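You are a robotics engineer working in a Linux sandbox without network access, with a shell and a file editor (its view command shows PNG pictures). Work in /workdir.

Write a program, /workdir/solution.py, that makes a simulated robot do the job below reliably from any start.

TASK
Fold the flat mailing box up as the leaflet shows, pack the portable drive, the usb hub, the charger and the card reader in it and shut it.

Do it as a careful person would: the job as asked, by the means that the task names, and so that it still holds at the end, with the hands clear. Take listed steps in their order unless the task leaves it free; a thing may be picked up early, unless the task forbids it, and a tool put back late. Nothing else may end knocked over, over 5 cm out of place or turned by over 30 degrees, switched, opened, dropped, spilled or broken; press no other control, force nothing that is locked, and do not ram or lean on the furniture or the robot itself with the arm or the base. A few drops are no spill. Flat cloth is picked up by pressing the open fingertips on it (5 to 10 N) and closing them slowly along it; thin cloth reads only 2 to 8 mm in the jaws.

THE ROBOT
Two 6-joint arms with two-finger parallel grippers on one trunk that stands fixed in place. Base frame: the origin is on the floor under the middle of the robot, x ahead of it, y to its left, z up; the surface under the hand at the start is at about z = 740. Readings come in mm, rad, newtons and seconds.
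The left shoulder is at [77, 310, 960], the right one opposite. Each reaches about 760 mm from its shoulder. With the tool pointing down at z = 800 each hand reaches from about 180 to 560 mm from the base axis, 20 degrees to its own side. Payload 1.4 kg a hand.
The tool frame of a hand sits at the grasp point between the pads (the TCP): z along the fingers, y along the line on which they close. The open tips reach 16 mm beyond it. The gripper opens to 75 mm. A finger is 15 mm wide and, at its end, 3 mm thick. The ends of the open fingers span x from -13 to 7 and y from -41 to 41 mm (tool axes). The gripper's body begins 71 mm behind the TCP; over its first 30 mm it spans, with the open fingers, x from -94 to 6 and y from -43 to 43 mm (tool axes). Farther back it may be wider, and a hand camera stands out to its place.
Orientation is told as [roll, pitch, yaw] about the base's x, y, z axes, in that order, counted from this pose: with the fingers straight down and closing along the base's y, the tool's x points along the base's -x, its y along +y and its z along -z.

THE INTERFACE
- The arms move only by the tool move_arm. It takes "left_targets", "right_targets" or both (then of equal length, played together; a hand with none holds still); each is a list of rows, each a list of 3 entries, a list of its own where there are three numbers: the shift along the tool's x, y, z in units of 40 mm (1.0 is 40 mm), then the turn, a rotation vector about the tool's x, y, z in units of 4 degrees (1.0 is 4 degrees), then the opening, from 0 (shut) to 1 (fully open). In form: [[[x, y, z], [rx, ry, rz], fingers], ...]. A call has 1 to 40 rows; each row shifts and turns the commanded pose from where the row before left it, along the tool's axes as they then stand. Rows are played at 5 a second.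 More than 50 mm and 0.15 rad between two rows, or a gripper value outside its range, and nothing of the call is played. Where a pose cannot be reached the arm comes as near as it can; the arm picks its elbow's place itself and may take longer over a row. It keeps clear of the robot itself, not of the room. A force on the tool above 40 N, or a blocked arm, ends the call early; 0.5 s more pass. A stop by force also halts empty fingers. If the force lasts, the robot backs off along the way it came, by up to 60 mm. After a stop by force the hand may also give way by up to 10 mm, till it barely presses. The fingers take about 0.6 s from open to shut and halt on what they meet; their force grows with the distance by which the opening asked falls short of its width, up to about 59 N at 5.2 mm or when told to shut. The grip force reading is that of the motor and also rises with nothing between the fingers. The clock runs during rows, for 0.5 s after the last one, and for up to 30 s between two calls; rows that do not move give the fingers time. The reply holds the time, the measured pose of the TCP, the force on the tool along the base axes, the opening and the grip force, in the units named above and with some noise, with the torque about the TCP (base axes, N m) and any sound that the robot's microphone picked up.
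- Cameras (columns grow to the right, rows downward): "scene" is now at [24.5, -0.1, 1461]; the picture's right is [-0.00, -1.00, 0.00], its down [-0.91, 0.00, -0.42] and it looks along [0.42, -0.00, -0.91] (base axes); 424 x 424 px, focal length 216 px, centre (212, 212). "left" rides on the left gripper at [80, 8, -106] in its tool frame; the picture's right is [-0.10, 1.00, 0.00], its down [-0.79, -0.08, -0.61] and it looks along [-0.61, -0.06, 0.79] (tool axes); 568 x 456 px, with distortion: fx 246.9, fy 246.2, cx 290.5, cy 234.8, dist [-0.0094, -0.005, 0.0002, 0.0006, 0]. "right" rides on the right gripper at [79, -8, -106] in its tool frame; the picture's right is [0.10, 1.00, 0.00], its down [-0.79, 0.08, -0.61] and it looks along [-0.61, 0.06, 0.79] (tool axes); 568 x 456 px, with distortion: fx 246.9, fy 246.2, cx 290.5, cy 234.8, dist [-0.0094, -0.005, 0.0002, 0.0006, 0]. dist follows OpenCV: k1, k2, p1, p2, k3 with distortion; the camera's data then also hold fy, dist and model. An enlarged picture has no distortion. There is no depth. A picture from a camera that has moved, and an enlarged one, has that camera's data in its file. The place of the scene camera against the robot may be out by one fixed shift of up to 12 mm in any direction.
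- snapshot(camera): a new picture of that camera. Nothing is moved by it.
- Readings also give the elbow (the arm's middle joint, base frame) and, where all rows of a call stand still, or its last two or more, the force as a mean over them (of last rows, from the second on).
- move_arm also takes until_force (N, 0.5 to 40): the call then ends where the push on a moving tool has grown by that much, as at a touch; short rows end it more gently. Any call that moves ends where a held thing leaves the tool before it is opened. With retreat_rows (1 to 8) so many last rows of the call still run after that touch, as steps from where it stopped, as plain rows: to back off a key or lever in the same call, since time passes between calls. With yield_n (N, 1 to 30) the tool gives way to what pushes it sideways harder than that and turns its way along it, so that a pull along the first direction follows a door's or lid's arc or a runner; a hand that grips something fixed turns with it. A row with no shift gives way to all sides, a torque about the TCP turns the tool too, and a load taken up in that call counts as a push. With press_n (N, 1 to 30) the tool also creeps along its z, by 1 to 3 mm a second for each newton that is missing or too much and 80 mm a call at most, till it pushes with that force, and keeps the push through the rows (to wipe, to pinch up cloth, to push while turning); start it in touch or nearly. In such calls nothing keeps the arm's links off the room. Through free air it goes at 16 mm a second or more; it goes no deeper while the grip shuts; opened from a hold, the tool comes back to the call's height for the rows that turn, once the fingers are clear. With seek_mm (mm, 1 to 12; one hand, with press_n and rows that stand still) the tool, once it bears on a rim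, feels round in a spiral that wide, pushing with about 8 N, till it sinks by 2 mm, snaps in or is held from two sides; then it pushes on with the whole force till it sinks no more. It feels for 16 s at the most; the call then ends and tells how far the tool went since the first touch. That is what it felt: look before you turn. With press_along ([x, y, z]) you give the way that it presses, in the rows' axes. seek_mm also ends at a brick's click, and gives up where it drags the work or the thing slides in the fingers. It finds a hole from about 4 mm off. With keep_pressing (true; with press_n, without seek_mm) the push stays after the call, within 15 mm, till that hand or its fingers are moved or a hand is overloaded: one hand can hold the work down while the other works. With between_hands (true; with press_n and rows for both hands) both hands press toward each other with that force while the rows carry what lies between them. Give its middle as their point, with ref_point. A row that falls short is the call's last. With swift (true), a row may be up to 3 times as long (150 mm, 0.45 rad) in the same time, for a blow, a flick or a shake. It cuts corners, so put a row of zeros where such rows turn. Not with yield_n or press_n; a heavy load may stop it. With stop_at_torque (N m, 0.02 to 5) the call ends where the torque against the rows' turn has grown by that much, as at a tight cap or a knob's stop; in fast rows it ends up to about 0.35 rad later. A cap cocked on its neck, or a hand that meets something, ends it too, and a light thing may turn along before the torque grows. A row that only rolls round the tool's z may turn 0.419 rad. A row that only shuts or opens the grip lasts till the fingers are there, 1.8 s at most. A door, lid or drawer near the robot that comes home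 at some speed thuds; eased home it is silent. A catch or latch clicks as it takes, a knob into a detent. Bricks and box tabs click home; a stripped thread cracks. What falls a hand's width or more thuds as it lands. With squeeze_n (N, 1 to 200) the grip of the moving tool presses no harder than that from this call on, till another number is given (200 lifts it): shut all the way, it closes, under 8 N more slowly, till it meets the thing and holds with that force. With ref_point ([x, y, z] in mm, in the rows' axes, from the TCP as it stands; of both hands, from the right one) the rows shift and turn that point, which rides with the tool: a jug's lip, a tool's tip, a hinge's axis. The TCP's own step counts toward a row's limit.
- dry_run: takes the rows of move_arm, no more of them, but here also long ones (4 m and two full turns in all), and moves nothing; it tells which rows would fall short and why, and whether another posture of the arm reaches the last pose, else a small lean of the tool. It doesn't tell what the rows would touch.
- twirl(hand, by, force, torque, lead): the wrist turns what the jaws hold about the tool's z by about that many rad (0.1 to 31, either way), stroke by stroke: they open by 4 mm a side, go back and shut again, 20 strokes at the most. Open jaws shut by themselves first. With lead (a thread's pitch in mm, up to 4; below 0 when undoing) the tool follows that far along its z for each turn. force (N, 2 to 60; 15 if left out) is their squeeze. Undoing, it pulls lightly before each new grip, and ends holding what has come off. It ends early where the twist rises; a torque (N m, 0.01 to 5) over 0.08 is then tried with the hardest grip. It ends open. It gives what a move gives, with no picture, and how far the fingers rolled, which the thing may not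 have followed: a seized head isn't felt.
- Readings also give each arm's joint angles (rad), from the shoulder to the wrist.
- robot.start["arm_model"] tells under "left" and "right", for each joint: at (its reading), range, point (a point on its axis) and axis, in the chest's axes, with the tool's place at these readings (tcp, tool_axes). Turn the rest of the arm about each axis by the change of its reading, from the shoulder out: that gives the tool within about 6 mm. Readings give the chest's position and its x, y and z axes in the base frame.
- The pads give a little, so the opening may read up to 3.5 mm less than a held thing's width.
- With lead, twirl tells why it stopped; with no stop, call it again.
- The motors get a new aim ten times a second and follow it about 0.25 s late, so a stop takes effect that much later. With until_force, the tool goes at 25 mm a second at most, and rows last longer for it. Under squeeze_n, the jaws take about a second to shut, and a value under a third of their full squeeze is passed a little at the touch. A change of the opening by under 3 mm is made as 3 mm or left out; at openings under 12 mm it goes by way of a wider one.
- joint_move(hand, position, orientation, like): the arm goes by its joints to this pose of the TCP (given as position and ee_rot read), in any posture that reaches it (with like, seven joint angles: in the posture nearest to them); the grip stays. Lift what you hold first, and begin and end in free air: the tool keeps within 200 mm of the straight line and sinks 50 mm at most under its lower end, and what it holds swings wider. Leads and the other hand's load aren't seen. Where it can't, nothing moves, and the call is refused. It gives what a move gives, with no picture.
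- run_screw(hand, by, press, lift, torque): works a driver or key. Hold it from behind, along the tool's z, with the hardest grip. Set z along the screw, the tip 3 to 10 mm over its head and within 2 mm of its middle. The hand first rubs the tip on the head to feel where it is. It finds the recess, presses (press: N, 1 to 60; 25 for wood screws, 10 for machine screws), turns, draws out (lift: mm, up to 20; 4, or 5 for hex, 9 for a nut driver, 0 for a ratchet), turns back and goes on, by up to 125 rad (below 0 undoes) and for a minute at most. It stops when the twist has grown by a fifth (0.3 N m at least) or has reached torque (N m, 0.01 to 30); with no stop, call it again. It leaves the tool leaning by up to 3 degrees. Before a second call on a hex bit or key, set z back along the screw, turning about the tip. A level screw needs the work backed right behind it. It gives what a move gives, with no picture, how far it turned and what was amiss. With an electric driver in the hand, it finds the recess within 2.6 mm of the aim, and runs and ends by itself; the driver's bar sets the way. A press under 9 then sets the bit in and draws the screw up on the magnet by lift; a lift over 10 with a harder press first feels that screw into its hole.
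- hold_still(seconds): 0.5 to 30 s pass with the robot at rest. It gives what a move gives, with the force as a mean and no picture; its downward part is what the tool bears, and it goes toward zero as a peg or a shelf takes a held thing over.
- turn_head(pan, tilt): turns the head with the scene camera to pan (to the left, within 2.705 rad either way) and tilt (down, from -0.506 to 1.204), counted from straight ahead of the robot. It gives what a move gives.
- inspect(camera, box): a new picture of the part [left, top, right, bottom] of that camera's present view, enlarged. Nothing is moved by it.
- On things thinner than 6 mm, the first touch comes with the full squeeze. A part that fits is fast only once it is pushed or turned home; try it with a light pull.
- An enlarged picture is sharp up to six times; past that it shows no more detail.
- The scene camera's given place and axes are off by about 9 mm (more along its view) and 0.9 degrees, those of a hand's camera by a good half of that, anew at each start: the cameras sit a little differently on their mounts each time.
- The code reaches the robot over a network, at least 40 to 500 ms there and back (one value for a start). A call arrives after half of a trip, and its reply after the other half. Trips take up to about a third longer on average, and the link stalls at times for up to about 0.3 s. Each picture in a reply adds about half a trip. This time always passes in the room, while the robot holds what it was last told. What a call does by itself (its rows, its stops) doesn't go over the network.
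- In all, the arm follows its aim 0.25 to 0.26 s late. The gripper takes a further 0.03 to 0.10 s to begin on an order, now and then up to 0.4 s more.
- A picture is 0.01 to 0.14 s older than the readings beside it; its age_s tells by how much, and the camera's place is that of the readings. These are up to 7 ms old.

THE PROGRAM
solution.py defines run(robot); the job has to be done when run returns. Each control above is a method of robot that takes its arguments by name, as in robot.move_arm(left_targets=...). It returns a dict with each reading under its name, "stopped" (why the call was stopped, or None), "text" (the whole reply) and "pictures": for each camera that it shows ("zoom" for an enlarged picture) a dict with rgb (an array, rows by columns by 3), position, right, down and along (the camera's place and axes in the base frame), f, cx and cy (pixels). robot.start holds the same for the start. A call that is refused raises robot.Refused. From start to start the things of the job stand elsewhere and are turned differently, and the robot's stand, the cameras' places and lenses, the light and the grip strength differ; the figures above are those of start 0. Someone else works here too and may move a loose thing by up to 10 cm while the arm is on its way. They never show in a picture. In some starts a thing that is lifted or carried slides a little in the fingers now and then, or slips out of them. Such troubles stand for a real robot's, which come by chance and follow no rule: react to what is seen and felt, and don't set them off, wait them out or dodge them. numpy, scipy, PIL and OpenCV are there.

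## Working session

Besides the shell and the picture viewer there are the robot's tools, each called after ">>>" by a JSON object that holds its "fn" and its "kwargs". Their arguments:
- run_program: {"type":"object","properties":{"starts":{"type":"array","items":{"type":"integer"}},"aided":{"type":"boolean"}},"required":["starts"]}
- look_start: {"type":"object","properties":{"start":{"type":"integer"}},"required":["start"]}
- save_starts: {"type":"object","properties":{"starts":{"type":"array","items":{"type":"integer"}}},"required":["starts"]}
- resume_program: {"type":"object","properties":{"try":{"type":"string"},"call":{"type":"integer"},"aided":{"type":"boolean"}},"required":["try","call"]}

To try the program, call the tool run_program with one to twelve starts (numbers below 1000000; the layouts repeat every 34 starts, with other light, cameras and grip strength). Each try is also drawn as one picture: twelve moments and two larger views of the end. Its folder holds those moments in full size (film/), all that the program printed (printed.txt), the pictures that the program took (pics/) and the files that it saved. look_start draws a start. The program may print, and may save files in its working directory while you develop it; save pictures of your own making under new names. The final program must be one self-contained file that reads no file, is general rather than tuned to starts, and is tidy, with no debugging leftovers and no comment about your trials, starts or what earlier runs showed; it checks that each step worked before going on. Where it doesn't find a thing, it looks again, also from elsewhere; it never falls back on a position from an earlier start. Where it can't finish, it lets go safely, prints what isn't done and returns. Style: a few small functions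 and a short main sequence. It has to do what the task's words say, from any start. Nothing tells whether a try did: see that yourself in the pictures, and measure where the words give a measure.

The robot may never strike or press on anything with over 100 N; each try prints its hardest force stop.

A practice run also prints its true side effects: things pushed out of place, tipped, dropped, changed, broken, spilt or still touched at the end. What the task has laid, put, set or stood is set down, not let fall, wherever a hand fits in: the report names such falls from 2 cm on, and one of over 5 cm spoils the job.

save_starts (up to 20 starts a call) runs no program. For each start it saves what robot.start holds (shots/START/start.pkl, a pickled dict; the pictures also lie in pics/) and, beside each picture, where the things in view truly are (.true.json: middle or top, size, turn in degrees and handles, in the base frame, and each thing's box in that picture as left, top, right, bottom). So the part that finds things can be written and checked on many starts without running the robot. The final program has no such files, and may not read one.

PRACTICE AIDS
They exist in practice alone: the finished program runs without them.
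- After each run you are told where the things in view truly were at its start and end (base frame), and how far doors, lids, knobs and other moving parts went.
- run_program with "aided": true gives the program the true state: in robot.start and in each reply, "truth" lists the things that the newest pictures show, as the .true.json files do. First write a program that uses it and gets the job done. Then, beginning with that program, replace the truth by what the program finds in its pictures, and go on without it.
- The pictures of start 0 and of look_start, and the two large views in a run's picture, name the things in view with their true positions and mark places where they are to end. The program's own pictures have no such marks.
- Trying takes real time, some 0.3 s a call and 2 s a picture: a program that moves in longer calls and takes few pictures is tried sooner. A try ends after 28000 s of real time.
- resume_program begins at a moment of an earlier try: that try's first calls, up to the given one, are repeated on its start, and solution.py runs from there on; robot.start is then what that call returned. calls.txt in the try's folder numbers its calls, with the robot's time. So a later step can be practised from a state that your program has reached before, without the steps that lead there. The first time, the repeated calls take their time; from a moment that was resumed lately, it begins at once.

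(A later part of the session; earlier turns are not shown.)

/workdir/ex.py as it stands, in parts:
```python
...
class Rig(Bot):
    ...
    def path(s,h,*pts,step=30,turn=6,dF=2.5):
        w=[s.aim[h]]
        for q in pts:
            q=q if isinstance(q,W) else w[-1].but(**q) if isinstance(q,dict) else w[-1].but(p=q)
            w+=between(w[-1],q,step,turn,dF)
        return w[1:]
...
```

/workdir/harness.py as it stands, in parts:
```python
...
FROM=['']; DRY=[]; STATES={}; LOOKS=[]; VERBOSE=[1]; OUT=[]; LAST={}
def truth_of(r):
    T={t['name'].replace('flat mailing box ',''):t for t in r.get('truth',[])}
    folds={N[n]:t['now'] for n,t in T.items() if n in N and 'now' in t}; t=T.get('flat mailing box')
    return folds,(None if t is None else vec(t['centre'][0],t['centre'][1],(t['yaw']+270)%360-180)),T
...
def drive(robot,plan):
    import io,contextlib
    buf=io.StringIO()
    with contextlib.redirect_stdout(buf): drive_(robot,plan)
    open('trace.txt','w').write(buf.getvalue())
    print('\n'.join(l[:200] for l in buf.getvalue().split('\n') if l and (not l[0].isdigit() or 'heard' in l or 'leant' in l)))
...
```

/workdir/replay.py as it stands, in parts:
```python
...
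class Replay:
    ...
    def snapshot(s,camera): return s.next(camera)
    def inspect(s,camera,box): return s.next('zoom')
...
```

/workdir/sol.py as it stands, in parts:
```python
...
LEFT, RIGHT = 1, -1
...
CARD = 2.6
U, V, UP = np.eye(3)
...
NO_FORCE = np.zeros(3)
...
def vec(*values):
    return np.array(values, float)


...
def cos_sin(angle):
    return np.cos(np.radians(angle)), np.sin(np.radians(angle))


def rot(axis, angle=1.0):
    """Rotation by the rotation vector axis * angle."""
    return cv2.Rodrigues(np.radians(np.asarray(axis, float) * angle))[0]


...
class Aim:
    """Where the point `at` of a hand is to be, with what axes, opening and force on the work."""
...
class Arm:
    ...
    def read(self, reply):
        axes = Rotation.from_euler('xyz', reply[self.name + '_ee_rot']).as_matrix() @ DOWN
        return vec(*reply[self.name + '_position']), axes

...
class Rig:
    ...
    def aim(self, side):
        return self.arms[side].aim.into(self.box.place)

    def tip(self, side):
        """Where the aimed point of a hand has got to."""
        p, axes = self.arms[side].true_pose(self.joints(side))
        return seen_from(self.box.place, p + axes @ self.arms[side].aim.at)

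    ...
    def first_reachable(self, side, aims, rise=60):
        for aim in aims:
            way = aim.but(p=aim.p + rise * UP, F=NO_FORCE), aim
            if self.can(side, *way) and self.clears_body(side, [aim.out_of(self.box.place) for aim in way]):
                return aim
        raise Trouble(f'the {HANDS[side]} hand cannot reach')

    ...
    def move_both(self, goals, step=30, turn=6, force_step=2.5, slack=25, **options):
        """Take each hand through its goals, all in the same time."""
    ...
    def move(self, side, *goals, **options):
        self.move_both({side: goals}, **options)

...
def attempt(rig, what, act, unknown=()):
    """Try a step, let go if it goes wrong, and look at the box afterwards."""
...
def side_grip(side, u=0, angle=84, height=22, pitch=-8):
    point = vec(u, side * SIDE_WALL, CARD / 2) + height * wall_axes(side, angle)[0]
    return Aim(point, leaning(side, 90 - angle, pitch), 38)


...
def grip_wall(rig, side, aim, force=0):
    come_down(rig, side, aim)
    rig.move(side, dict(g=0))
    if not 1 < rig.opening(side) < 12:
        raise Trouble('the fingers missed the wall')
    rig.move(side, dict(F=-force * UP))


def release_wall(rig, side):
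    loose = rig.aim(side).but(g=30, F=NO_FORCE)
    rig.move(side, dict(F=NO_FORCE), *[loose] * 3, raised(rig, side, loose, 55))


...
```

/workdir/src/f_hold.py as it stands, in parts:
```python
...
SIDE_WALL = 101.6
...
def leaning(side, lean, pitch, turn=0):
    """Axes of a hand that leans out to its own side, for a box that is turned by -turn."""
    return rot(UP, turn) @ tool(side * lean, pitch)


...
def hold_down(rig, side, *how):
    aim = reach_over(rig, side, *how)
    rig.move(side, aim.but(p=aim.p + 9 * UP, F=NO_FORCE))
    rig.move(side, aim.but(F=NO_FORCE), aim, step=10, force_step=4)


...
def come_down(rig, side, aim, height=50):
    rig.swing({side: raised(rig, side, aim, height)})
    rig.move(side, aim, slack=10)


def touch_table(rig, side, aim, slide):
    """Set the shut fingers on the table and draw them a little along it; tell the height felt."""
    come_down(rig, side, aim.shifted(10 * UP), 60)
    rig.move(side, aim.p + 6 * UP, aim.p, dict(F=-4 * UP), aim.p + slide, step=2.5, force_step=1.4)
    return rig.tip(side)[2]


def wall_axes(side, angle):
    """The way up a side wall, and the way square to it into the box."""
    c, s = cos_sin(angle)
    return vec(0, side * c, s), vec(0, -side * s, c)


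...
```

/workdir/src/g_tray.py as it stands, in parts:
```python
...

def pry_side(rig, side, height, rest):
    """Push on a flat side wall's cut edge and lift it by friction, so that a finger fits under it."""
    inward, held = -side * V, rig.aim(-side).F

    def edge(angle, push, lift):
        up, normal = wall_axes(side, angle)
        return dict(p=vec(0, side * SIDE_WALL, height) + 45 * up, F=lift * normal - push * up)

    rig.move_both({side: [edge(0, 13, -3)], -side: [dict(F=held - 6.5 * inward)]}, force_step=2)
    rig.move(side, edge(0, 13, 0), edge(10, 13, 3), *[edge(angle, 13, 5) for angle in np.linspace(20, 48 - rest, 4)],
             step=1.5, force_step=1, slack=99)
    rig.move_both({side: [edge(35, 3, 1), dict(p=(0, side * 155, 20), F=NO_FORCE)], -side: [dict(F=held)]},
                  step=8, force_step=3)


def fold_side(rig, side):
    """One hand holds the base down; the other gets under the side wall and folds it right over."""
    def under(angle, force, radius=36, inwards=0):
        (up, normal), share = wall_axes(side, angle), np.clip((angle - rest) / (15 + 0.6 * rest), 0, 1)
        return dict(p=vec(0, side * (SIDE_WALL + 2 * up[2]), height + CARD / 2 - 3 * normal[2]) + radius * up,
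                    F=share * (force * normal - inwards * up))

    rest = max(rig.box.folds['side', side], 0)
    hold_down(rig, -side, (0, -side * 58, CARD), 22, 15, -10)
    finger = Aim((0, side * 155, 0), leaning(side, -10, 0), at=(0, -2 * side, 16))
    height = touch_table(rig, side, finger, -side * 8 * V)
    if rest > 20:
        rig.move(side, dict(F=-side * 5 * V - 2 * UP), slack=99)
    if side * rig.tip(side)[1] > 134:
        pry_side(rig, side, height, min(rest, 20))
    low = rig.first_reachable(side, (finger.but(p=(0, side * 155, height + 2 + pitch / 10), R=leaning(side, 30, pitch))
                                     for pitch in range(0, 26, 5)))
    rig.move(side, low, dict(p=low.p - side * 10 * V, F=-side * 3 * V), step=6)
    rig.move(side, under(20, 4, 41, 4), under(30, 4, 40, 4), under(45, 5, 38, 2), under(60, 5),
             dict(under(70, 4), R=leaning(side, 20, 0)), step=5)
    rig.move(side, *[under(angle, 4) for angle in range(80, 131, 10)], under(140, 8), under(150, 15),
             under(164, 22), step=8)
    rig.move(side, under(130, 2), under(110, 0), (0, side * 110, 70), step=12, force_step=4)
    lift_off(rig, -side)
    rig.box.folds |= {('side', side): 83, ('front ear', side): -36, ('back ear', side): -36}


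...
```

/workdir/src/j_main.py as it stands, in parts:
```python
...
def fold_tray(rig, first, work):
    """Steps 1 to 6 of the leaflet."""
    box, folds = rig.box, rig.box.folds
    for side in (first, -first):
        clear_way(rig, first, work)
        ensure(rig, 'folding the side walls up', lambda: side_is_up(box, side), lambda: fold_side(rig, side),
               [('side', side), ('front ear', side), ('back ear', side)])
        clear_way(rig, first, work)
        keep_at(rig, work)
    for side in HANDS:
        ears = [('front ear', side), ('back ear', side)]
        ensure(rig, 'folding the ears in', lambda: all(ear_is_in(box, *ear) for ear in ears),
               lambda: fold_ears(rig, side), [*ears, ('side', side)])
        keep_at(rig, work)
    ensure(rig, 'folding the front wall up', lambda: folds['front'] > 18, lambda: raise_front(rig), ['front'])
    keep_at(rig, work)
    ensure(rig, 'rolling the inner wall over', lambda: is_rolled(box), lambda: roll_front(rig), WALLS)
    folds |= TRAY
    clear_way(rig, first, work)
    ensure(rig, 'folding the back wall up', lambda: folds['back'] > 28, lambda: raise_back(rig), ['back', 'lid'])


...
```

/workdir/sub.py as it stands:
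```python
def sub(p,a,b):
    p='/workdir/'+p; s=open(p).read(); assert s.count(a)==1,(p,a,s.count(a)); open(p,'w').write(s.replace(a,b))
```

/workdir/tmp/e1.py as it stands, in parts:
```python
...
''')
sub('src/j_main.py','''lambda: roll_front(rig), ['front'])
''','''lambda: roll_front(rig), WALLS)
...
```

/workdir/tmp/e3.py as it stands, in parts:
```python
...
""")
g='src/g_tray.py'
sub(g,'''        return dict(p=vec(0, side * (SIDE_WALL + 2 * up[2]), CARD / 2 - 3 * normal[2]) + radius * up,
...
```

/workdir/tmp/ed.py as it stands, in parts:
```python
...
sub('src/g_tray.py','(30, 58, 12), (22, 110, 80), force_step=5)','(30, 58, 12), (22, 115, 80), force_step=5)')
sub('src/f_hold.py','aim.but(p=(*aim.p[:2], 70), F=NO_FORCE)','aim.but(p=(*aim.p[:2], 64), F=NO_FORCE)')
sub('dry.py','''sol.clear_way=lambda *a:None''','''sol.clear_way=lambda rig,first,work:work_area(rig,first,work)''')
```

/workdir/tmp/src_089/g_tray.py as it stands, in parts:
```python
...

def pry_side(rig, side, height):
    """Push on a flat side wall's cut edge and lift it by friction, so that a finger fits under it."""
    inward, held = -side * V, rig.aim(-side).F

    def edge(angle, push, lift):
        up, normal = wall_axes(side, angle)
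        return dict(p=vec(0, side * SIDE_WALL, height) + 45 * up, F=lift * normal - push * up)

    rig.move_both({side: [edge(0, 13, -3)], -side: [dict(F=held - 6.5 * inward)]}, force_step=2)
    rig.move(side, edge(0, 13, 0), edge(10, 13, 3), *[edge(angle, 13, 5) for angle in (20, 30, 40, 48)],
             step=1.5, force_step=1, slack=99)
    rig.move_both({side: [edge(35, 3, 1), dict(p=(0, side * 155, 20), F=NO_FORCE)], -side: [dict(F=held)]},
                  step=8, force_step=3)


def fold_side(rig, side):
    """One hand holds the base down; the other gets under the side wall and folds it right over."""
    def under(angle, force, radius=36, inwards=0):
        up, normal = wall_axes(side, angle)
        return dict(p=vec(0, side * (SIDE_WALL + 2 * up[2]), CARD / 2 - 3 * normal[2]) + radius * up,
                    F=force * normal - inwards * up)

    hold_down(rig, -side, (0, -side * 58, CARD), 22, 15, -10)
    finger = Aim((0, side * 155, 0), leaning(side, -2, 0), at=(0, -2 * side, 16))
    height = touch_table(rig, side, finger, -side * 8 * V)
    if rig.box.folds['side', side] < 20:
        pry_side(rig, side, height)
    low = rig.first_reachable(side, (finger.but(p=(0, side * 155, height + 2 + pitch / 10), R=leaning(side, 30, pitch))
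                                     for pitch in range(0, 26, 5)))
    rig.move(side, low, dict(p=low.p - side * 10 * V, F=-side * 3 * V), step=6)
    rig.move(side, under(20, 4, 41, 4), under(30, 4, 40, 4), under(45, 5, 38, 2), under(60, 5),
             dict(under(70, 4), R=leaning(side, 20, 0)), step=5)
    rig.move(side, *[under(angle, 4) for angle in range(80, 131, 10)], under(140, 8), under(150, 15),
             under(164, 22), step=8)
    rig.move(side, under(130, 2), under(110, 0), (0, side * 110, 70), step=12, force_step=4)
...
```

```bash
cd /workdir && grep -n "raise_back\|TROUBLE" runs/115_start36/trace.txt | head -3; awk '/roll_front:128/{f=1} f' runs/115_start36/trace.txt | grep -v HOVER | cut -c1-170 | head -62
```

```text
199:400 raise_back:1299 l[-32 100 57] lag[2 2 1] F[-1 0 -1] o1.9 @370,-81,0 tilt1 
202:   TROUBLE in play: stopped in row 3 (right hand): the force on the tool passed its limit at 40 N (the readings are from after the stop); the commanded pose is now the measured one
203:403 raise_back:1301 r[176 -139 6] lag[0 0 0] F[-1 0 0] @369,-80,0 tilt1  stopped in row 3 (right hand): the force on the tool passed its limit at 40 N (the readings are from after the stop); the commanded pose is now the measured one
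385 roll_front:1280 r[-68 -70 15] lag[-1 0 -1] F[-1 0 0] o9.2 l[-68 89 90] lag[1 1 0] F[0 -1 -1] @371,-80,0 
387 roll_front:1282 r[-68 -71 16] lag[-1 1 -2] F[-1 -1 -1] o19.2  
388 roll_front:1283 r[-68 -74 82] lag[-1 4 2] F[0 -1 -1] o45.1  
390 t642 LOOK q0.85 [367.5 -79.8   0.5] true-[ 3.5 -0.2 -0.5] FW=87(89) LS=90(nan) RS=90(90) 0.3s
397 come_down:1005 l[-32 98 22] lag[2 4 1] F[0 0 1] o38.1  
398 grip_wall:1031 l[-32 98 21] lag[2 3 2] F[0 0 0] o2.2 @371,-83,0 
399 grip_wall:1034 l[-32 98 21] lag[2 3 2] F[-1 1 1] o1.9  
400 raise_back:1299 l[-32 100 57] lag[2 2 1] F[-1 0 -1] o1.9 @370,-81,0 tilt1 
401 come_down:1004 @370,-81,0 tilt1 
402 come_down:1005 r[177 -156 7] lag[0 6 1] F[-3 0 0] @370,-81,0 tilt1 
   TROUBLE in play: stopped in row 3 (right hand): the force on the tool passed its limit at 40 N (the readings are from after the stop); the commanded pose is now the me
403 raise_back:1301 r[176 -139 6] lag[0 0 0] F[-1 0 0] @369,-80,0 tilt1  stopped in row 3 (right hand): the force on the tool passed its limit at 40 N (the readings are f
folding the back wall up: stopped in row 3 (right hand): the force on the tool passed its limit at 40 N (the readings are from after the stop); the commanded pose is now 
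404 let_go:729 l[-38 101 166] lag[5 -1 -110] F[-1 0 -1] o75.1  
406 let_go:729 r[171 -171 105] lag[5 32 -99] F[3 -2 -1]  
409 t672 LOOK q0.88 [366.  -80.2   0.5] true-[ 3.   0.2 -0.5] BW=-1(nan) L=0(nan) 0.5s
411 come_down:1005 l[-33 102 24] lag[3 0 0] F[0 1 1] o38.1  
412 grip_wall:1031 l[-33 102 23] lag[3 0 1] F[0 1 2] o2.2  
413 grip_wall:1034 l[-33 102 23] lag[3 0 1] F[0 -1 3] o2.2  
414 raise_back:1299 l[-33 104 58] lag[3 -2 -1] F[0 1 -1] o1.9 @367,-78,0 tilt1 
415 come_down:1004 @368,-78,0 tilt1 
416 come_down:1005 r[177 -154 3] lag[0 4 5] F[-1 0 2] @368,-78,0 tilt1 
   TROUBLE in play: stopped in row 4 (right hand): the force on the tool passed its limit at 40 N (the readings are from after the stop); the commanded pose is now the me
417 raise_back:1301 r[177 -135 4] lag[0 0 0] F[0 1 0] @367,-77,0 tilt1  stopped in row 4 (right hand): the force on the tool passed its limit at 40 N (the readings are fr
folding the back wall up: stopped in row 4 (right hand): the force on the tool passed its limit at 40 N (the readings are from after the stop); the commanded pose is now 
418 let_go:729 l[-45 107 170] lag[11 -3 -111] F[0 0 0] o74.7  
420 let_go:729 r[170 -169 103] lag[7 34 -99] F[2 0 -1]  
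423 t698 LOOK q0.88 [364.2 -77.2   0.4] true-[ 2.8  0.2 -0.4] BW=-1(nan) L=0(nan) 0.4s
425 come_down:1005 l[-31 100 25] lag[1 2 -2] F[1 0 0] o37.7  
426 grip_wall:1031 l[-32 101 24] lag[2 0 -1] F[0 0 0] o2.2  
427 grip_wall:1034 l[-32 101 24] lag[2 0 -1] F[0 0 1] o2.2  
   TROUBLE in play: stopped in row 2 (left hand): the held thing left the tool; the commanded pose is now the measured one
428 raise_back:1299 l[-31 101 60] lag[0 0 0] F[0 0 -2] @363,-75,0  stopped in row 2 (left hand): the held thing left the tool; the commanded pose is now the measured one
folding the back wall up: stopped in row 2 (left hand): the held thing left the tool; the commanded pose is now the measured one
429 let_go:729 l[-40 107 177] lag[9 -6 -117] F[0 -1 0]  
433 t715 LOOK q0.87 [359.8 -75.    0.4] true-[ 3.2  0.  -0.4] BW=-1(nan) L=0(nan) 0.5s
435 come_down:1005 l[-32 102 21] lag[2 0 3] F[0 0 1] o38.1  
436 grip_wall:1031 l[-33 103 20] lag[3 -2 4] F[0 0 2] o2.2 @362,-73,0 
437 grip_wall:1034 l[-33 103 20] lag[3 -2 4] F[-1 1 2] o2.2  
438 raise_back:1299 l[-31 103 55] lag[1 -1 2] F[1 -1 -2] o1.9 @363,-73,0 tilt1 
439 come_down:1004 @363,-73,0 tilt1 
440 come_down:1005 r[177 -151 4] lag[-1 1 4] F[1 0 0] @363,-73,0 tilt1 
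441 raise_back:1301 r[179 -116 4] lag[-2 4 4] F[2 -2 1] @363,-72,0 tilt1 
442 raise_back:1302 l[-34 105 19] lag[4 -3 5] F[2 0 9] o2.2 r[173 -114 13] lag[2 4 6] F[1 -1 -1] RLW=5 LS=92 L=5 BW=11 @364,-71,1 tilt2 
443 raise_back:1303 r[64 -119 96] lag[-6 9 10] F[5 -2 -1] RLW=10 L=2 @354,-73,-3 tilt2 
444 raise_back:1305 r[166 -160 49] lag[1 2 0] F[-1 1 0] RLW=2 BW=36 L=0 @357,-72,-1 tilt1 
445 release_wall:1039 l[-31 102 81] lag[1 0 -3] F[0 0 0] o30.0  
447 t747 LOOK q0.83 [354.2 -72.5  -0.5] true-[ 2.8  0.5 -0.5] BW=32(nan) L=-1(nan) 0.4s
457 carry:1488 l[8 279 35] lag[-1 3 -1] F[0 0 1] o74.7  
458 carry:1489 l[6 280 3] lag[2 1 1] F[0 -1 1] o74.7  
459 carry:1490 l[5 280 2] lag[2 1 2] F[0 0 2] o53.6  
460 carry:1494 l[7 281 29] lag[0 1 2] F[1 0 -1] o53.6 dri:370,208,34,y43 
461 carry:1494 l[-3 171 30] lag[3 -1 1] F[0 1 -1] o53.6 dri:358,99,37,y-1 
462 carry:1494 l[-2 171 54] lag[2 -1 3] F[1 0 -2] o53.6 dri:359,98,60,y-1 
463 carry:1494 l[23 41 54] lag[3 -2 3] F[-2 4 -1] o53.6 dri:382,-31,60,y-1 
464 carry:1494 l[23 39 4] lag[3 0 2] F[-1 1 4] o53.6 dri:381,-33,12,y-1 
465 carry:1499 l[23 39 4] lag[3 0 2] F[-1 -1 3] o53.6  
466 carry:1500 l[23 39 4] lag[3 0 2] F[-1 1 2] o60.7  
467 carry:1501 l[25 41 97] lag[1 -2 0] F[-1 1 0] o60.7  
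469 t777 LOOK q0.84 [354.5 -72.   -0.5] true-[ 3.5  1.  -0.5]  0.1s
470 WEAK portable drive q0.61 [381. -32.  90.] d err[4 2 0]
479 carry:1488 l[136 214 33] lag[0 2 1] F[0 0 0] o53.6  
```

```bash
cd /workdir && grep -n -B7 -A4 "TROUBLE\|not where it was" runs/115_start44/trace.txt | cut -c1-190 | head -90; grep -h -o "[LR]S=-\?[0-9]*(-\?[0-9]*)" runs/*/trace.txt | tr '=()' '   ' | awk '$3<68{print $2,$3}' | sort -n | uniq -c | tr '\n' ';'
```

```text
24-173 carry:1501 l[72 254 93] lag[-1 -3 1] F[0 0 0] o60.4  
25-175 t200 LOOK q0.74 [ 337.4 -121.9   26.6] true-[ 4.6 -1.1  0.4]  0.1s
26-177 HOVER portable drive q0.51 [284.  133.5 112.5] d[0.  0.5 0. ] err[ 2 -1  1]
27-178 HOVER usb hub q0.40 [198.5  68.   90. ] d[1.5 0.  2.2] err[6 2 1]
28-179 HOVER charger q0.45 [ 235.5 -369.   149.2] d[-0.5  0.   3.8] err[ 0  0 -4]
29-180 HOVER card reader q0.64 [ 486.5 -347.    61.5] d[0.5 1.  1.5] err[ 1 -1 -1]
30-195 HOVER usb hub q0.33 [209.  66.  90.] d[10.5 -2.   0. ] err[17  0  1]
31:moving the usb hub: it is not where it was
32-196 let_go:729 l[-44 228 223] lag[0 -1 -115] F[-1 0 -1] o74.5  
33-200 t217 LOOK q0.74 [ 337.2 -121.7   26.8] true-[ 4.8 -1.3  0.2]  0.1s
34-202 HOVER portable drive q0.52 [284.  133.5 112.5] d[0.5 0.5 0. ] err[ 2 -1  1]
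35-203 HOVER usb hub q0.40 [198.5  68.   90. ] d[1.5 0.  2.2] err[6 2 1]
36-204 HOVER charger q0.45 [ 235.5 -369.   149.2] d[-0.5  0.   3.8] err[ 0  0 -4]
37-205 HOVER card reader q0.65 [ 486.  -347.    60.8] d[0.  1.  0.8] err[ 1 -1 -2]
38-220 HOVER usb hub q0.31 [208.   66.   90.8] d[ 9.5 -2.   0.8] err[16  0  2]
39:moving the usb hub: it is not where it was
40-221 let_go:729 l[-45 228 230] lag[1 -1 -122] F[-1 1 -1] o74.5  
41-225 t234 LOOK q0.74 [ 337.2 -121.9   26.8] true-[ 4.8 -1.1  0.2]  0.1s
42-227 HOVER portable drive q0.52 [284.  133.5 112.5] d[0.  0.5 0.8] err[ 2 -1  1]
43-228 HOVER usb hub q0.40 [198.5  68.   90. ] d[1.5 0.  2.2] err[6 2 1]
--
50-251 draw:1546 l[40 320 107] lag[-3 -4 1] F[0 0 -1] hub:222,192,9,y-2 
51-253 t256 LOOK q0.74 [ 337.2 -121.7   26.8] true-[ 4.8 -1.3  0.2]  0.1s
52-255 HOVER portable drive q0.45 [283.5 133.  114. ] d[ 0.5 -1.   0. ] err[ 1 -1  2]
53-256 HOVER usb hub q0.47 [220.5 194.   86.2] d[-0.5 -1.  -1.5] err[ 3  1 -2]
54-257 HOVER charger q0.45 [ 235.5 -369.   149.2] d[-0.5  0.   3.8] err[ 0  0 -4]
55-258 HOVER card reader q0.65 [ 486.  -347.    60.8] d[0.  1.  0.8] err[ 1 -1 -2]
56-290 hold_down:988 l[-3 59 11] lag[3 -1 0] F[-1 0 1]  
57:   TROUBLE in play: a pose was out of reach
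58-291 hold_down:989 l[-1 63 -1] lag[0 0 0] F[0 0 20]   left hand out of reach, approached as far as the arm can: row 7 (row 7: the arm would meet the robot's body; short by 10.0 mm and 0.03
59-folding the side walls up: a pose was out of reach
60:   TROUBLE in play: a pose was out of reach
61-292 let_go:729 l[-1 64 -2] lag[0 0 0] F[-1 -3 16]   left hand out of reach, approached as far as the arm can: row 5 (row 5: the arm would meet the robot's body; short by 17.0 mm and 0.0 r
62-296 t276 LOOK q0.73 [ 337.7 -121.4   26.6] true-[ 5.3 -0.6  0.4] RS=59(0) RFE=0(0) RBE=32(nan) 0.3s
63-302 hold_down:988 l[-4 64 4] lag[4 -6 7] F[0 0 0]  
64-303 hold_down:989 l[-3 71 -4] lag[3 -13 6] F[1 0 26]  
      1 -2 0;      1 -0 0;      1 4 0;      1 4 7;      1 10 9;      1 12 12;      1 13 6;      1 14 9;      1 16 16;      3 44 41;      3 56 56;      1 57 0;      3 58 0;      1 59 0;      3 59 60;      3 64 64;
```

```bash
cd /workdir && grep -n -B7 -A14 "TROUBLE" runs/115_start40/trace.txt | cut -c1-190 | head -40; for r in runs/11[05]_start*; do grep -A3 "raise_back:129[89]" $r/trace.txt | grep -v "come_down:1004" | tail -2 | cut -c1-70 | tr '\n' ' '; echo; done
```

```text
214-425 HOVER charger q0.42 [ 480.5 -330.     8.2] d[-1.5  1.5 13.5] err[-2  0  0]
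215-426 HOVER card reader q0.66 [ 589. -280.   57.] d[ 0.  1. -3.] err[-2 -3  1]
216-429 HOVER charger q0.65 [ 482.  -328.5    9.8] d[1.5 1.5 1.5] err[0 2 2]
217-431 carry:1488 r[137 -259 35] lag[1 1 -1] F[0 0 0] o62.1  
218-432 carry:1489 r[138 -259 4] lag[0 1 0] F[0 0 1] o62.1  
219-433 carry:1490 r[137 -259 3] lag[1 0 1] F[0 0 3] o39.3  
220-434 carry:1494 r[139 -259 28] lag[-1 1 3] F[2 1 -1] o39.3 cha:487,-333,34,y-80 
221:   TROUBLE in play: stopped in row 6 (right hand): the held thing left the tool; the commanded pose is now the measured one
222-435 carry:1494 r[80 -224 31] lag[0 0 0] F[3 1 -2] cha:444,-303,10,y-42  stopped in row 6 (right hand): the held thing left the tool; the commanded pose is now the measured one
223-moving the charger: stopped in row 6 (right hand): the held thing left the tool; the commanded pose is now the measured one
224-437 let_go:729 r[74 -222 144] lag[5 -1 -113] F[0 -1 -1]  
225-440 t768 LOOK q0.85 [343.8 -70.2   0. ] true-[ 2.2 -1.8  1. ]  0.1s
226-442 HOVER portable drive q0.41 [375.5 -32.   88.5] d[ 3.5 -0.5 -1.5] err[ 6 -1  0]
227-443 HOVER usb hub q0.24 [316.5 -29.5  90. ] d[0. 0. 0.] err[4 1 0]
228-444 HOVER charger q0.64 [ 438.5 -302.    48. ] d[0.5 0.  0. ] err[-3 -1  1]
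229-445 HOVER card reader q0.66 [ 589. -280.   57.] d[ 0.  1. -3.] err[-2 -3  1]
230-448 HOVER charger q0.61 [ 441. -298.   48.] d[2.5 4.  0. ] err[-1  3  1]
231-450 carry:1488 r[96 -225 34] lag[1 -3 0] F[0 0 0] o62.1  
232-451 carry:1489 r[95 -225 3] lag[3 -2 1] F[0 0 0] o62.1  
233-452 carry:1490 r[95 -225 3] lag[2 -3 1] F[0 1 3] o39.3  
234-453 carry:1494 r[97 -225 29] lag[1 -3 2] F[-1 1 -2] o39.3 cha:443,-302,34,y-41 
235-454 carry:1494 r[-4 -170 30] lag[4 0 1] F[1 1 -1] o39.3 cha:346,-248,36,y1 
380 come_down:1005 r[171 -152 5] lag[6 2 3] F[-3 0 0] @386,-51,0 tilt1 381 raise_back:1300 r[174 -112 5] lag[3 0 3] F[5 -1 -1] @387,-51,0 til 
365 come_down:1005 r[177 -151 7] lag[0 1 1] F[0 1 1] @390,-39,3 tilt1  366 raise_back:1300 r[177 -115 3] lag[0 3 5] F[3 -1 0] @390,-37,3 tilt 

406 come_down:1005 r[175 -153 6] lag[2 3 2] F[0 0 1] @389,24,1 tilt1  407 raise_back:1300 r[173 -115 5] lag[4 3 3] F[-2 -1 0] @389,25,1 tilt 
372 come_down:1005 r[176 -153 2] lag[1 3 6] F[-3 0 2] @375,37,-1 tilt1 373 raise_back:1301 r[179 -114 5] lag[-3 2 3] F[-4 0 0] @376,38,-1 til 
440 come_down:1005 r[177 -151 4] lag[-1 1 4] F[1 0 0] @363,-73,0 tilt1 441 raise_back:1301 r[179 -116 4] lag[-2 4 4] F[2 -2 1] @363,-72,0 til 

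449 raise_back:1301 r[175 -111 4] lag[2 -1 4] F[1 -1 0] @371,-48,0 til 450 raise_back:1302 l[-30 103 21] lag[0 -1 2] F[1 1 9] o2.2 r[174 -111 
370 come_down:1005 r[174 -151 4] lag[2 1 4] F[2 0 0] @351,-73,0 tilt1  371 raise_back:1301 r[177 -114 4] lag[-1 2 4] F[2 -1 0] @352,-72,0 til 
401 come_down:1005 r[177 -155 7] lag[0 5 1] F[-1 0 0] @371,-79,3 tilt1 402 raise_back:1301 r[177 -114 4] lag[0 2 4] F[2 -1 -1] @371,-76,3 til 
394 come_down:1005 r[173 -150 3] lag[4 0 5] F[-3 1 1] @392,17,0 tilt1  395 raise_back:1301 r[182 -117 11] lag[-5 5 -3] F[3 0 -1] @394,19,0 ti 
663 come_down:1005 r[177 -154 8] lag[-1 4 0] F[-1 0 1] @359,-106,1 til 664 raise_back:1301 r[176 -114 5] lag[0 2 3] F[0 -1 0] @359,-104,2 til 
```

```bash
cd /workdir && sed -n '56,125p' runs/115_start44/trace.txt | grep -v HOVER | cut -c1-330; grep -n -B6 -A6 "ears in" runs/115_start44/trace.txt | cut -c1-250
```

```text
290 hold_down:988 l[-3 59 11] lag[3 -1 0] F[-1 0 1]  
   TROUBLE in play: a pose was out of reach
291 hold_down:989 l[-1 63 -1] lag[0 0 0] F[0 0 20]   left hand out of reach, approached as far as the arm can: row 7 (row 7: the arm would meet the robot's body; short by 10.0 mm and 0.035 rad)
folding the side walls up: a pose was out of reach
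   TROUBLE in play: a pose was out of reach
292 let_go:729 l[-1 64 -2] lag[0 0 0] F[-1 -3 16]   left hand out of reach, approached as far as the arm can: row 5 (row 5: the arm would meet the robot's body; short by 17.0 mm and 0.0 rad)
296 t276 LOOK q0.73 [ 337.7 -121.4   26.6] true-[ 5.3 -0.6  0.4] RS=59(0) RFE=0(0) RBE=32(nan) 0.3s
302 hold_down:988 l[-4 64 4] lag[4 -6 7] F[0 0 0]  
303 hold_down:989 l[-3 71 -4] lag[3 -13 6] F[1 0 26]  
305 come_down:1005 r[-1 -154 10] lag[1 -1 0] F[-1 0 0]  
306 touch_table:1011 r[-1 -150 0] lag[1 3 0] F[1 -2 3]  
307 fold_side:1101 r[-1 -145 0] lag[1 -2 0] F[1 -4 5]  
308 pry_side:1082 r[-1 -139 0] lag[1 -7 0] F[1 -12 3] l[-3 66 -2] lag[3 -8 4] F[-1 8 26]  
309 pry_side:1083 r[-1 -135 18] lag[1 -6 4] F[0 -13 -1] RS=22 
310 pry_side:1085 r[-1 -153 19] lag[1 -2 1] F[-2 1 0] l[-5 71 -4] lag[5 -13 7] F[1 0 24] RS=6 
311 fold_side:1106 r[0 -142 4] lag[0 -3 -1] F[1 -6 0] RS=3 
312 fold_side:1107 r[0 -119 32] lag[0 3 3] F[2 1 0] RS=7 
313 fold_side:1109 r[-10 -49 3] lag[10 -18 12] F[1 -1 16]  
314 fold_side:1111 r[-1 -110 69] lag[1 0 1] F[0 1 -1]  
315 lift_off:993 l[0 60 74] lag[0 -2 6] F[1 -3 -1]  
317 t319 LOOK q0.74 [ 337.7 -120.9   26.4] true-[ 5.3 -1.1  0.6] RS=4(7) RFE=0(-0) RBE=-2(nan) 0.5s
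323 hold_down:988 l[-1 64 4] lag[1 -6 7] F[0 1 1]  
324 hold_down:989 l[-2 72 -4] lag[2 -14 7] F[0 0 26]  
326 come_down:1005 r[-1 -153 10] lag[1 -2 0] F[0 0 1]  
327 touch_table:1011 r[0 -150 1] lag[0 3 -1] F[1 -2 3]  
328 pry_side:1082 r[-1 -141 0] lag[1 -6 1] F[0 -11 4] l[-2 66 -1] lag[2 -8 4] F[0 7 27]  
329 pry_side:1083 r[-1 -125 30] lag[1 -9 2] F[1 -11 6] RS=52 
330 pry_side:1085 r[-1 -157 19] lag[1 2 1] F[-1 0 1] l[-3 72 -5] lag[3 -14 7] F[0 2 26] RS=24 
331 fold_side:1106 r[-3 -136 7] lag[3 -9 -5] F[1 -4 0]  
332 fold_side:1107 r[-4 -110 33] lag[4 -6 2] F[1 -4 -2] RS=73 
333 fold_side:1109 r[-4 -71 16] lag[4 4 -2] F[0 -7 24] RS=149 RFE=-33 RBE=-33 
334 fold_side:1111 r[-1 -112 68] lag[1 2 2] F[-1 1 -1] RS=80 RFE=-19 RBE=-19 
335 lift_off:993 l[1 59 74] lag[-1 -1 6] F[0 1 -1]  
337 t362 LOOK q0.76 [ 337.9 -120.9   26.4] true-[ 5.1 -1.1  0.6] RS=80(80) RFE=-21(-19) RBE=-18(nan) 0.4s
369 come_down:1005 r[-6 -104 23] lag[6 0 0] F[0 -1 1] o37.9  
370 grip_wall:1031 r[-7 -103 23] lag[7 -1 0] F[-1 0 3] o1.9 RS=84 
371 grip_wall:1034 r[-7 -103 23] lag[7 -1 1] F[0 1 2] o1.9  
372 slide_box:1056 r[-31 -80 23] lag[6 0 0] F[0 -1 2] o1.9 @358,-106,1 
373 release_wall:1039 r[-2 -105 79] lag[2 1 -1] F[0 0 0] o30.0 RS=80 
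375 t379 LOOK q0.82 [ 353.  -104.8    0.4] true-[ 5.  -1.2  0.6]  0.2s
410 hold_down:988 r[-4 -61 9] lag[4 3 2] F[0 0 0]  
411 hold_down:989 r[-6 -63 -1] lag[6 5 3] F[1 0 24]  
413 come_down:1005 l[-4 158 5] lag[4 -3 5] F[-1 1 0]  
414 touch_table:1011 l[-5 158 0] lag[5 -11 0] F[-1 1 7]  
415 pry_side:1082 l[-5 141 1] lag[5 6 0] F[-3 14 4] r[-6 -60 0] lag[6 2 2] F[0 -7 24]  
416 pry_side:1083 l[-5 136 19] lag[5 -4 14] F[-1 14 2] LS=24 
417 pry_side:1085 l[-5 161 15] lag[5 -6 5] F[1 -1 0] r[-6 -63 0] lag[6 5 3] F[0 -1 23] LS=7 
418 fold_side:1106 l[1 142 3] lag[-1 3 -1] F[-1 3 2]  
419 fold_side:1107 l[1 127 32] lag[-1 -11 2] F[-1 6 2] LS=49 
420 fold_side:1109 l[-4 81 12] lag[4 -13 2] F[1 6 24] LS=145 LFE=-22 LBE=-22 
421 fold_side:1111 l[-5 115 64] lag[5 -5 6] F[1 0 -1] LS=78 LFE=-10 LBE=-10 
422 lift_off:993 r[-1 -61 81] lag[1 3 -1] F[1 0 0]  
424 t426 LOOK q0.83 [ 353.2 -104.8    0.3] true-[ 4.8 -1.2  0.7] LS=78(nan) LFE=-10(nan) LBE=-10(nan) 0.3s
456 come_down:1005 r[8 -105 21] lag[2 2 2] F[0 0 2] o37.9  
457 grip_wall:1031 r[8 -104 20] lag[2 0 3] F[-1 0 3] o1.9 RS=84 @358,-109,1 
458 grip_wall:1034 r[8 -105 20] lag[2 1 3] F[2 0 5] o1.9  
460 come_down:1005 l[98 119 18] lag[4 -5 8] F[-2 2 1] o47.7  
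folding the ears in: the left hand is not where it should be
119-428 HOVER charger q0.44 [ 235.5 -369.   149.2] d[-0.5  0.   3.8] err[ 0  0 -4]
120-429 HOVER card reader q0.64 [ 486.5 -347.    61.5] d[0.5 1.  1.5] err[ 1 -1 -1]
121-456 come_down:1005 r[8 -105 21] lag[2 2 2] F[0 0 2] o37.9  
122-457 grip_wall:1031 r[8 -104 20] lag[2 0 3] F[-1 0 3] o1.9 RS=84 @358,-109,1 
123-458 grip_wall:1034 r[8 -105 20] lag[2 1 3] F[2 0 5] o1.9  
124-460 come_down:1005 l[98 119 18] lag[4 -5 8] F[-2 2 1] o47.7  
125:folding the ears in: the left hand is not where it should be
126-461 let_go:729 l[87 128 121] lag[15 -14 -95] F[-1 3 0] o59.7  
127-463 let_go:729 r[-5 -111 133] lag[15 7 -109] F[-1 -1 -1] o74.8 RS=80 
128-466 t451 LOOK q0.84 [ 353.  -107.2    0.3] true-[ 5.  -1.8  0.7] LFE=-10(nan) LBE=-10(nan) LS=78(nan) 0.5s
129-468 come_down:1005 r[9 -105 20] lag[1 1 3] F[-1 0 0] o37.8  
130-469 grip_wall:1031 r[8 -104 20] lag[2 0 3] F[0 -1 2] o1.9 RS=84 @358,-111,1 
131-470 grip_wall:1034 r[8 -105 20] lag[2 1 3] F[0 0 5] o1.9  
```

```bash
cd /workdir && python3 - <<'EOF'
from sub import sub
s=open('src/g_tray.py').read()
old=s[s.index("def pry_side("):s.index("    low = rig.first_reachable(side, (finger.but")]
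new='''def pry_side(rig, side, height):
    """Push on a side wall's cut edge and lift it by friction, so that a finger fits under it.

    Tell whether the wall is half up already: seen from above, that can look the same as flat.
    """
    inward, held, seen = -side * V, rig.aim(-side).F, rig.box.folds['side', side]
    rest = seen if 0 < seen < 35 else 0

    def edge(angle, push, lift):
        up, normal = wall_axes(side, angle)
        return dict(p=vec(0, side * SIDE_WALL, height - 45 * cos_sin(rest)[1]) + 45 * up, F=lift * normal - push * up)

    rig.move_both({side: [edge(rest, 13, -3)], -side: [dict(F=held - 6.5 * inward)]}, force_step=2, slack=70)
    half_up = side * rig.tip(side)[1] < 130
    if rest < 10 and not half_up:
        rig.move(side, edge(rest, 13, 0), edge(rest + 10, 13, 3),
                 *[edge(angle, 13, 5) for angle in np.linspace(rest + 20, 50, 4)], step=1.5, force_step=1, slack=30)
    rig.move_both({side: [edge(35, 3, 1), dict(p=(0, side * 155, 20), F=NO_FORCE)], -side: [dict(F=held)]},
                  step=8, force_step=3)
    return half_up


def fold_side(rig, side):
    """One hand holds the base down; the other gets under the side wall and folds it right over."""
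    def under(angle, force, radius=36, inwards=0):
        (up, normal), share = wall_axes(side, angle), np.clip((angle - 56) / 50, 0, 1) if half_up else 1
        return dict(p=vec(0, side * (SIDE_WALL + 2 * up[2]), height + CARD / 2 - 3 * normal[2]) + radius * up,
                    F=share * (force * normal - inwards * up))

    hold_down(rig, -side, (0, -side * 58, CARD), 22, 15, -10)
    finger = Aim((0, side * 155, 0), leaning(side, -10, 0), at=(0, -2 * side, 16))
    height = touch_table(rig, side, finger, -side * 8 * V)
    half_up = pry_side(rig, side, height)
'''
open('src/g_tray.py','w').write(s.replace(old,new))
sub('src/f_hold.py',"rig.move(side, aim, slack=10)","rig.move(side, aim, slack=13)")
sub('src/j_main.py',"[('side', side), ('front ear', side), ('back ear', side)])","[('side', side), ('front ear', side), ('back ear', side)], 6)")
EOF
./build.sh; cat > solution.py <<'EOF'
import sys; sys.path.insert(0,'/workdir')
from harness import *
FROM[0]='115_start37'
def plan(rig):
    side=LEFT
    attempt(rig,'side',lambda: fold_side(rig,side),[('side', side), ('front ear', side), ('back ear', side)])
def run(robot): drive(robot,plan)
EOF
```

```text
1857 sol.py
```

>>> {"fn": "resume_program", "kwargs": {"try": "115_start37", "call": 165, "aided": true}}

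```text
start 37: the program ran to its end; ended at 339 s after 16 calls; force stops 0; side effects: none; picture: runs/116_start37/film.png
truly, at the start (base frame, mm): flat mailing box middle [348.0, 3.0, 741.0], turned -66.0 degrees; portable drive middle [285.0, 271.0, 748.0], turned -176.0 degrees; flat mailing box inside top [350.0, 4.0, 743.0], turned -66.0 degrees; usb hub middle [583.0, 273.0, 749.0], turned -127.0 degrees; charger middle [342.0, -235.0, 750.0], turned 131.0 degrees; card reader middle [574.0, -212.0, 748.0], turned 97.0 degrees; flat mailing box right front ear middle [311.0, -150.0, 741.0], turned to -0.0 degrees (shut 90.0, open 0.0); flat mailing box right side middle [399.0, -110.0, 741.0], turned to 0.0 degrees (shut 90.0, open 0.0); flat mailing box right back ear middle [484.0, -72.0, 741.0], turned to 0.0 degrees (shut 90.0, open 0.0); flat mailing box front wall middle [262.0, -36.0, 741.0], turned to -0.0 degrees (shut 90.0, open 0.0); flat mailing box left side middle [297.0, 116.0, 741.0], turned to 0.0 degrees (shut 90.0, open 0.0); flat mailing box wall top middle [239.0, -46.0, 741.0], turned to -0.0 degrees (shut 90.0, open 0.0); flat mailing box inner wall middle [215.0, -57.0, 741.0], turned to -0.0 degrees (shut 90.0, open 0.0); flat mailing box left back ear middle [383.0, 154.0, 741.0], turned to 0.0 degrees (shut 90.0, open 0.0); flat mailing box left front ear middle [209.0, 77.0, 741.0], turned to -0.0 degrees (shut 90.0, open 0.0); flat mailing box back wall middle [434.0, 41.0, 741.0], turned to -0.0 degrees (shut 90.0, open 0.0)
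truly, at the end (base frame, mm): flat mailing box middle [349.0, 3.0, 741.0], turned -66.0 degrees; portable drive middle [285.0, 271.0, 748.0], turned -176.0 degrees; flat mailing box inside top [350.0, 4.0, 743.0], turned -66.0 degrees; usb hub middle [583.0, 273.0, 749.0], turned -127.0 degrees; charger middle [342.0, -235.0, 750.0], turned 131.0 degrees; card reader middle [574.0, -212.0, 748.0], turned 97.0 degrees; air bulb middle [245.0, 485.0, 784.0], turned -90.0 degrees; key brush middle [245.0, 545.0, 781.0], turned -90.0 degrees; purple cloth middle [446.0, 396.0, 760.0], its own corners [[392.0, 322.0, 742.0], [460.0, 369.0, 741.0], [571.0, 391.0, 741.0], [341.0, 477.0, 741.0]], 31% lying open; lens pen middle [245.0, 605.0, 773.0], turned -90.0 degrees; flat mailing box right front ear middle [311.0, -150.0, 742.0], turned to 0.0 degrees (shut 90.0, open 0.0); flat mailing box left back ear middle [382.0, 148.0, 762.0], turned to -34.7 degrees (shut 90.0, open 0.0); flat mailing box left side middle [306.0, 99.0, 764.0], turned to 82.2 degrees (shut 90.0, open 0.0); supply tester middle [170.0, -660.0, 751.0], turned -176.0 degrees; flat mailing box left front ear middle [216.0, 76.0, 762.0], turned to -34.7 degrees (shut 90.0, open 0.0); flat mailing box left lid wing middle [472.0, 183.0, 742.0], turned to -0.0 degrees (shut 90.0, open 0.0)
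truly, parts that move: flat mailing box right front ear turns from 90 (shut) to 0 (open) degrees: -0 at the start, -0 to -0 on the way, 0 at the end; flat mailing box right side turns from 90 (shut) to 0 (open) degrees: 0 at the start, 0 to 0.1 on the way, 0.1 at the end; flat mailing box right back ear turns from 90 (shut) to 0 (open) degrees: 0 at the start, 0 to 0.1 on the way, 0.1 at the end; flat mailing box front wall turns from 90 (shut) to 0 (open) degrees: -0 at the start, -0 to -0 on the way, 0 at the end; flat mailing box left side turns from 90 (shut) to 0 (open) degrees: 0 at the start, 0 to 150.8 on the way, 82.2 at the end; flat mailing box wall top turns from 90 (shut) to 0 (open) degrees: -0 at the start, -0 to -0 on the way, -0 at the end; flat mailing box inner wall turns from 90 (shut) to 0 (open) degrees: -0 at the start, -0 to -0 on the way, -0 at the end; flat mailing box left back ear turns from 90 (shut) to 0 (open) degrees: 0 at the start, -39.7 to 0.1 on the way, -34.7 at the end
state from /workdir/runs/115_start37/rigs.pkl 296.2
end t=338 calls=16 real=57 cpu=1
```

>>> {"fn": "resume_program", "kwargs": {"try": "115_start37", "call": 179, "aided": true}}

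```text
start 37: the program ran to its end; ended at 376 s after 16 calls; force stops 0; side effects: none; picture: runs/117_start37/film.png
truly, at the start (base frame, mm): flat mailing box middle [348.0, 3.0, 741.0], turned -66.0 degrees; portable drive middle [285.0, 271.0, 748.0], turned -176.0 degrees; flat mailing box inside top [350.0, 4.0, 743.0], turned -66.0 degrees; usb hub middle [583.0, 273.0, 749.0], turned -127.0 degrees; charger middle [342.0, -235.0, 750.0], turned 131.0 degrees; card reader middle [574.0, -212.0, 748.0], turned 97.0 degrees; flat mailing box right front ear middle [311.0, -150.0, 741.0], turned to -0.0 degrees (shut 90.0, open 0.0); flat mailing box right side middle [399.0, -110.0, 741.0], turned to 0.0 degrees (shut 90.0, open 0.0); flat mailing box right back ear middle [484.0, -72.0, 741.0], turned to 0.0 degrees (shut 90.0, open 0.0); flat mailing box front wall middle [262.0, -36.0, 741.0], turned to -0.0 degrees (shut 90.0, open 0.0); flat mailing box left side middle [297.0, 116.0, 741.0], turned to 0.0 degrees (shut 90.0, open 0.0); flat mailing box wall top middle [239.0, -46.0, 741.0], turned to -0.0 degrees (shut 90.0, open 0.0); flat mailing box inner wall middle [215.0, -57.0, 741.0], turned to -0.0 degrees (shut 90.0, open 0.0); flat mailing box left back ear middle [383.0, 154.0, 741.0], turned to 0.0 degrees (shut 90.0, open 0.0); flat mailing box left front ear middle [209.0, 77.0, 741.0], turned to -0.0 degrees (shut 90.0, open 0.0); flat mailing box back wall middle [434.0, 41.0, 741.0], turned to -0.0 degrees (shut 90.0, open 0.0)
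truly, at the end (base frame, mm): flat mailing box middle [349.0, 3.0, 741.0], turned -66.0 degrees; portable drive middle [285.0, 271.0, 748.0], turned -176.0 degrees; flat mailing box inside top [351.0, 4.0, 743.0], turned -66.0 degrees; usb hub middle [583.0, 273.0, 749.0], turned -127.0 degrees; charger middle [342.0, -235.0, 750.0], turned 131.0 degrees; card reader middle [574.0, -212.0, 748.0], turned 97.0 degrees; air bulb middle [245.0, 485.0, 784.0], turned -90.0 degrees; key brush middle [245.0, 545.0, 781.0], turned -90.0 degrees; purple cloth middle [446.0, 396.0, 760.0], its own corners [[392.0, 322.0, 742.0], [460.0, 369.0, 741.0], [571.0, 391.0, 741.0], [341.0, 477.0, 741.0]], 31% lying open; lens pen middle [245.0, 605.0, 773.0], turned -90.0 degrees; flat mailing box right front ear middle [311.0, -150.0, 742.0], turned to 0.0 degrees (shut 90.0, open 0.0); flat mailing box left back ear middle [382.0, 148.0, 762.0], turned to -35.1 degrees (shut 90.0, open 0.0); flat mailing box left side middle [307.0, 98.0, 764.0], turned to 82.6 degrees (shut 90.0, open 0.0); supply tester middle [170.0, -660.0, 751.0], turned -176.0 degrees; flat mailing box left front ear middle [217.0, 76.0, 762.0], turned to -35.0 degrees (shut 90.0, open 0.0); flat mailing box left lid wing middle [473.0, 182.0, 742.0], turned to -0.0 degrees (shut 90.0, open 0.0)
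truly, parts that move: flat mailing box right front ear turns from 90 (shut) to 0 (open) degrees: -0 at the start, -0 to -0 on the way, 0 at the end; flat mailing box right side turns from 90 (shut) to 0 (open) degrees: 0 at the start, 0 to 0.1 on the way, 0.1 at the end; flat mailing box right back ear turns from 90 (shut) to 0 (open) degrees: 0 at the start, 0 to 0.1 on the way, 0.1 at the end; flat mailing box front wall turns from 90 (shut) to 0 (open) degrees: -0 at the start, -0 to -0 on the way, 0 at the end; flat mailing box left side turns from 90 (shut) to 0 (open) degrees: 0 at the start, 0 to 151.5 on the way, 82.6 at the end; flat mailing box wall top turns from 90 (shut) to 0 (open) degrees: -0 at the start, -0 to -0 on the way, -0 at the end; flat mailing box inner wall turns from 90 (shut) to 0 (open) degrees: -0 at the start, -0 to -0 on the way, -0 at the end; flat mailing box left back ear turns from 90 (shut) to 0 (open) degrees: 0 at the start, -42.4 to 0.1 on the way, -35.1 at the end
state from /workdir/runs/115_start37/rigs.pkl 332.8
end t=375 calls=16 real=58 cpu=1
```

```bash
cd /workdir && for r in $(ls -d runs/*_start37 | tail -2); do cat $r/trace.txt | cut -c1-150; done
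```

```text
state from /workdir/runs/115_start37/rigs.pkl 296.2
1 reach_over:982 LS=12 @349,3,24 dri:285,271,8,y-176 hub:583,273,9,y-127 cha:342,-235,10,y131 rea:574,-212,8,y97 
2 hold_down:988 r[-1 -60 12] lag[1 2 -1] F[0 -1 0]  
3 hold_down:989 r[-7 -61 -3] lag[7 3 6] F[1 0 21]  
5 come_down:1005 l[-1 155 9] lag[1 0 1] F[1 -1 1]  
6 touch_table:1011 l[-2 155 0] lag[2 -8 0] F[-1 2 1]  
7 pry_side:1086 l[0 145 0] lag[0 0 0] F[-1 12 7] r[-5 -57 -2] lag[5 -1 5] F[2 -6 22]  
8 pry_side:1091 l[-2 157 20] lag[2 -2 0] F[0 0 -1] r[-8 -61 -3] lag[8 3 6] F[2 1 21] LS=14 
10 fold_side:1109 l[5 142 4] lag[-5 3 -1] F[0 5 1] LS=12 
11 fold_side:1110 l[6 108 39] lag[-6 7 -5] F[1 3 -2] LS=78 
12 fold_side:1112 l[4 70 17] lag[-4 -2 -3] F[1 6 23] LS=151 LBE=-40 LFE=-40 
13 fold_side:1114 l[-2 111 71] lag[2 -1 -1] F[0 -1 -1] LS=82 LFE=-35 LBE=-35 
14 lift_off:993 r[0 -60 80] lag[0 2 0] F[1 0 -1]  
16 t338 LOOK q0.78 [340.6   4.1  24.4] true-[ 8.4 -1.1 -0.4] LS=83(82) LFE=-36(-35) LBE=-35(-35) 0.3s
end t=338 calls=16 real=57 cpu=1
state from /workdir/runs/115_start37/rigs.pkl 332.8
1 reach_over:982 LS=64 @349,3,24 dri:285,271,8,y-176 hub:583,273,9,y-127 cha:342,-235,10,y131 rea:574,-212,8,y97 
2 hold_down:988 r[-1 -60 12] lag[1 2 -1] F[0 -1 1]  
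3 hold_down:989 r[-8 -61 -3] lag[8 3 6] F[2 -1 22]  
5 come_down:1005 l[-2 156 10] lag[2 -1 0] F[1 0 0]  
6 touch_table:1011 l[-3 156 0] lag[3 -9 0] F[0 2 3]  
7 pry_side:1086 l[7 99 3] lag[-7 47 -3] F[0 8 2] r[-5 -57 -2] lag[5 -1 4] F[1 -5 22] LS=106 
8 pry_side:1091 l[0 156 20] lag[0 -1 0] F[1 -2 -1] r[-7 -61 -3] lag[7 3 5] F[2 -1 22] LS=64 
10 fold_side:1109 l[9 135 7] lag[-9 10 -4] F[0 1 1]  
11 fold_side:1110 l[2 113 37] lag[-2 3 -3] F[-1 0 0] LS=74 
12 fold_side:1112 l[1 69 17] lag[-1 -1 -3] F[-1 5 23] LS=152 LBE=-42 LFE=-42 
13 fold_side:1114 l[-2 110 71] lag[2 0 -1] F[1 -1 -1] LS=83 LFE=-35 LBE=-35 
14 lift_off:993 r[0 -60 79] lag[0 2 1] F[1 0 -2]  
16 t375 LOOK q0.78 [340.6   4.4  24.1] true-[ 8.4 -1.4 -0.1] LS=84(83) LFE=-36(-35) LBE=-35(-35) 0.3s
end t=375 calls=16 real=58 cpu=1
```

```bash
cd /workdir && cat > solution.py <<'EOF'
import sys; sys.path.insert(0,'/workdir')
from harness import *
FROM[0]='115_start36'
def show(rig):
    r=rig.robot.inspect(camera='scene',box=[170,100,330,260]); T=truth_of(r)[2]
    print('Z',{k:round(v['centre'][2]-740,1) for k,v in T.items() if any(w in k for w in('lid','side','back wall')) or k=='flat mailing box'})
    r=rig.robot.snapshot(camera='right'); T=truth_of(r)[2]
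    print('Z',{k:round(v['centre'][2]-740,1) for k,v in T.items() if any(w in k for w in('lid','side','back wall')) or k=='flat mailing box'})
def plan(rig):
    grip_wall(rig, LEFT, side_grip(LEFT, -30, 90))
    grip = rig.aim(LEFT)
    for h in (34,48):
        rig.move(LEFT, dict(p=grip.p + h * UP, F=0.6 * UP)); show(rig)
    rig.move(LEFT, dict(R=rot(U,-6)@rot(V,-5)@grip.R)); show(rig)
    rig.move(LEFT, grip); release_wall(rig,LEFT)
def run(robot): drive(robot,plan)
EOF
```

```text
(no output)
```

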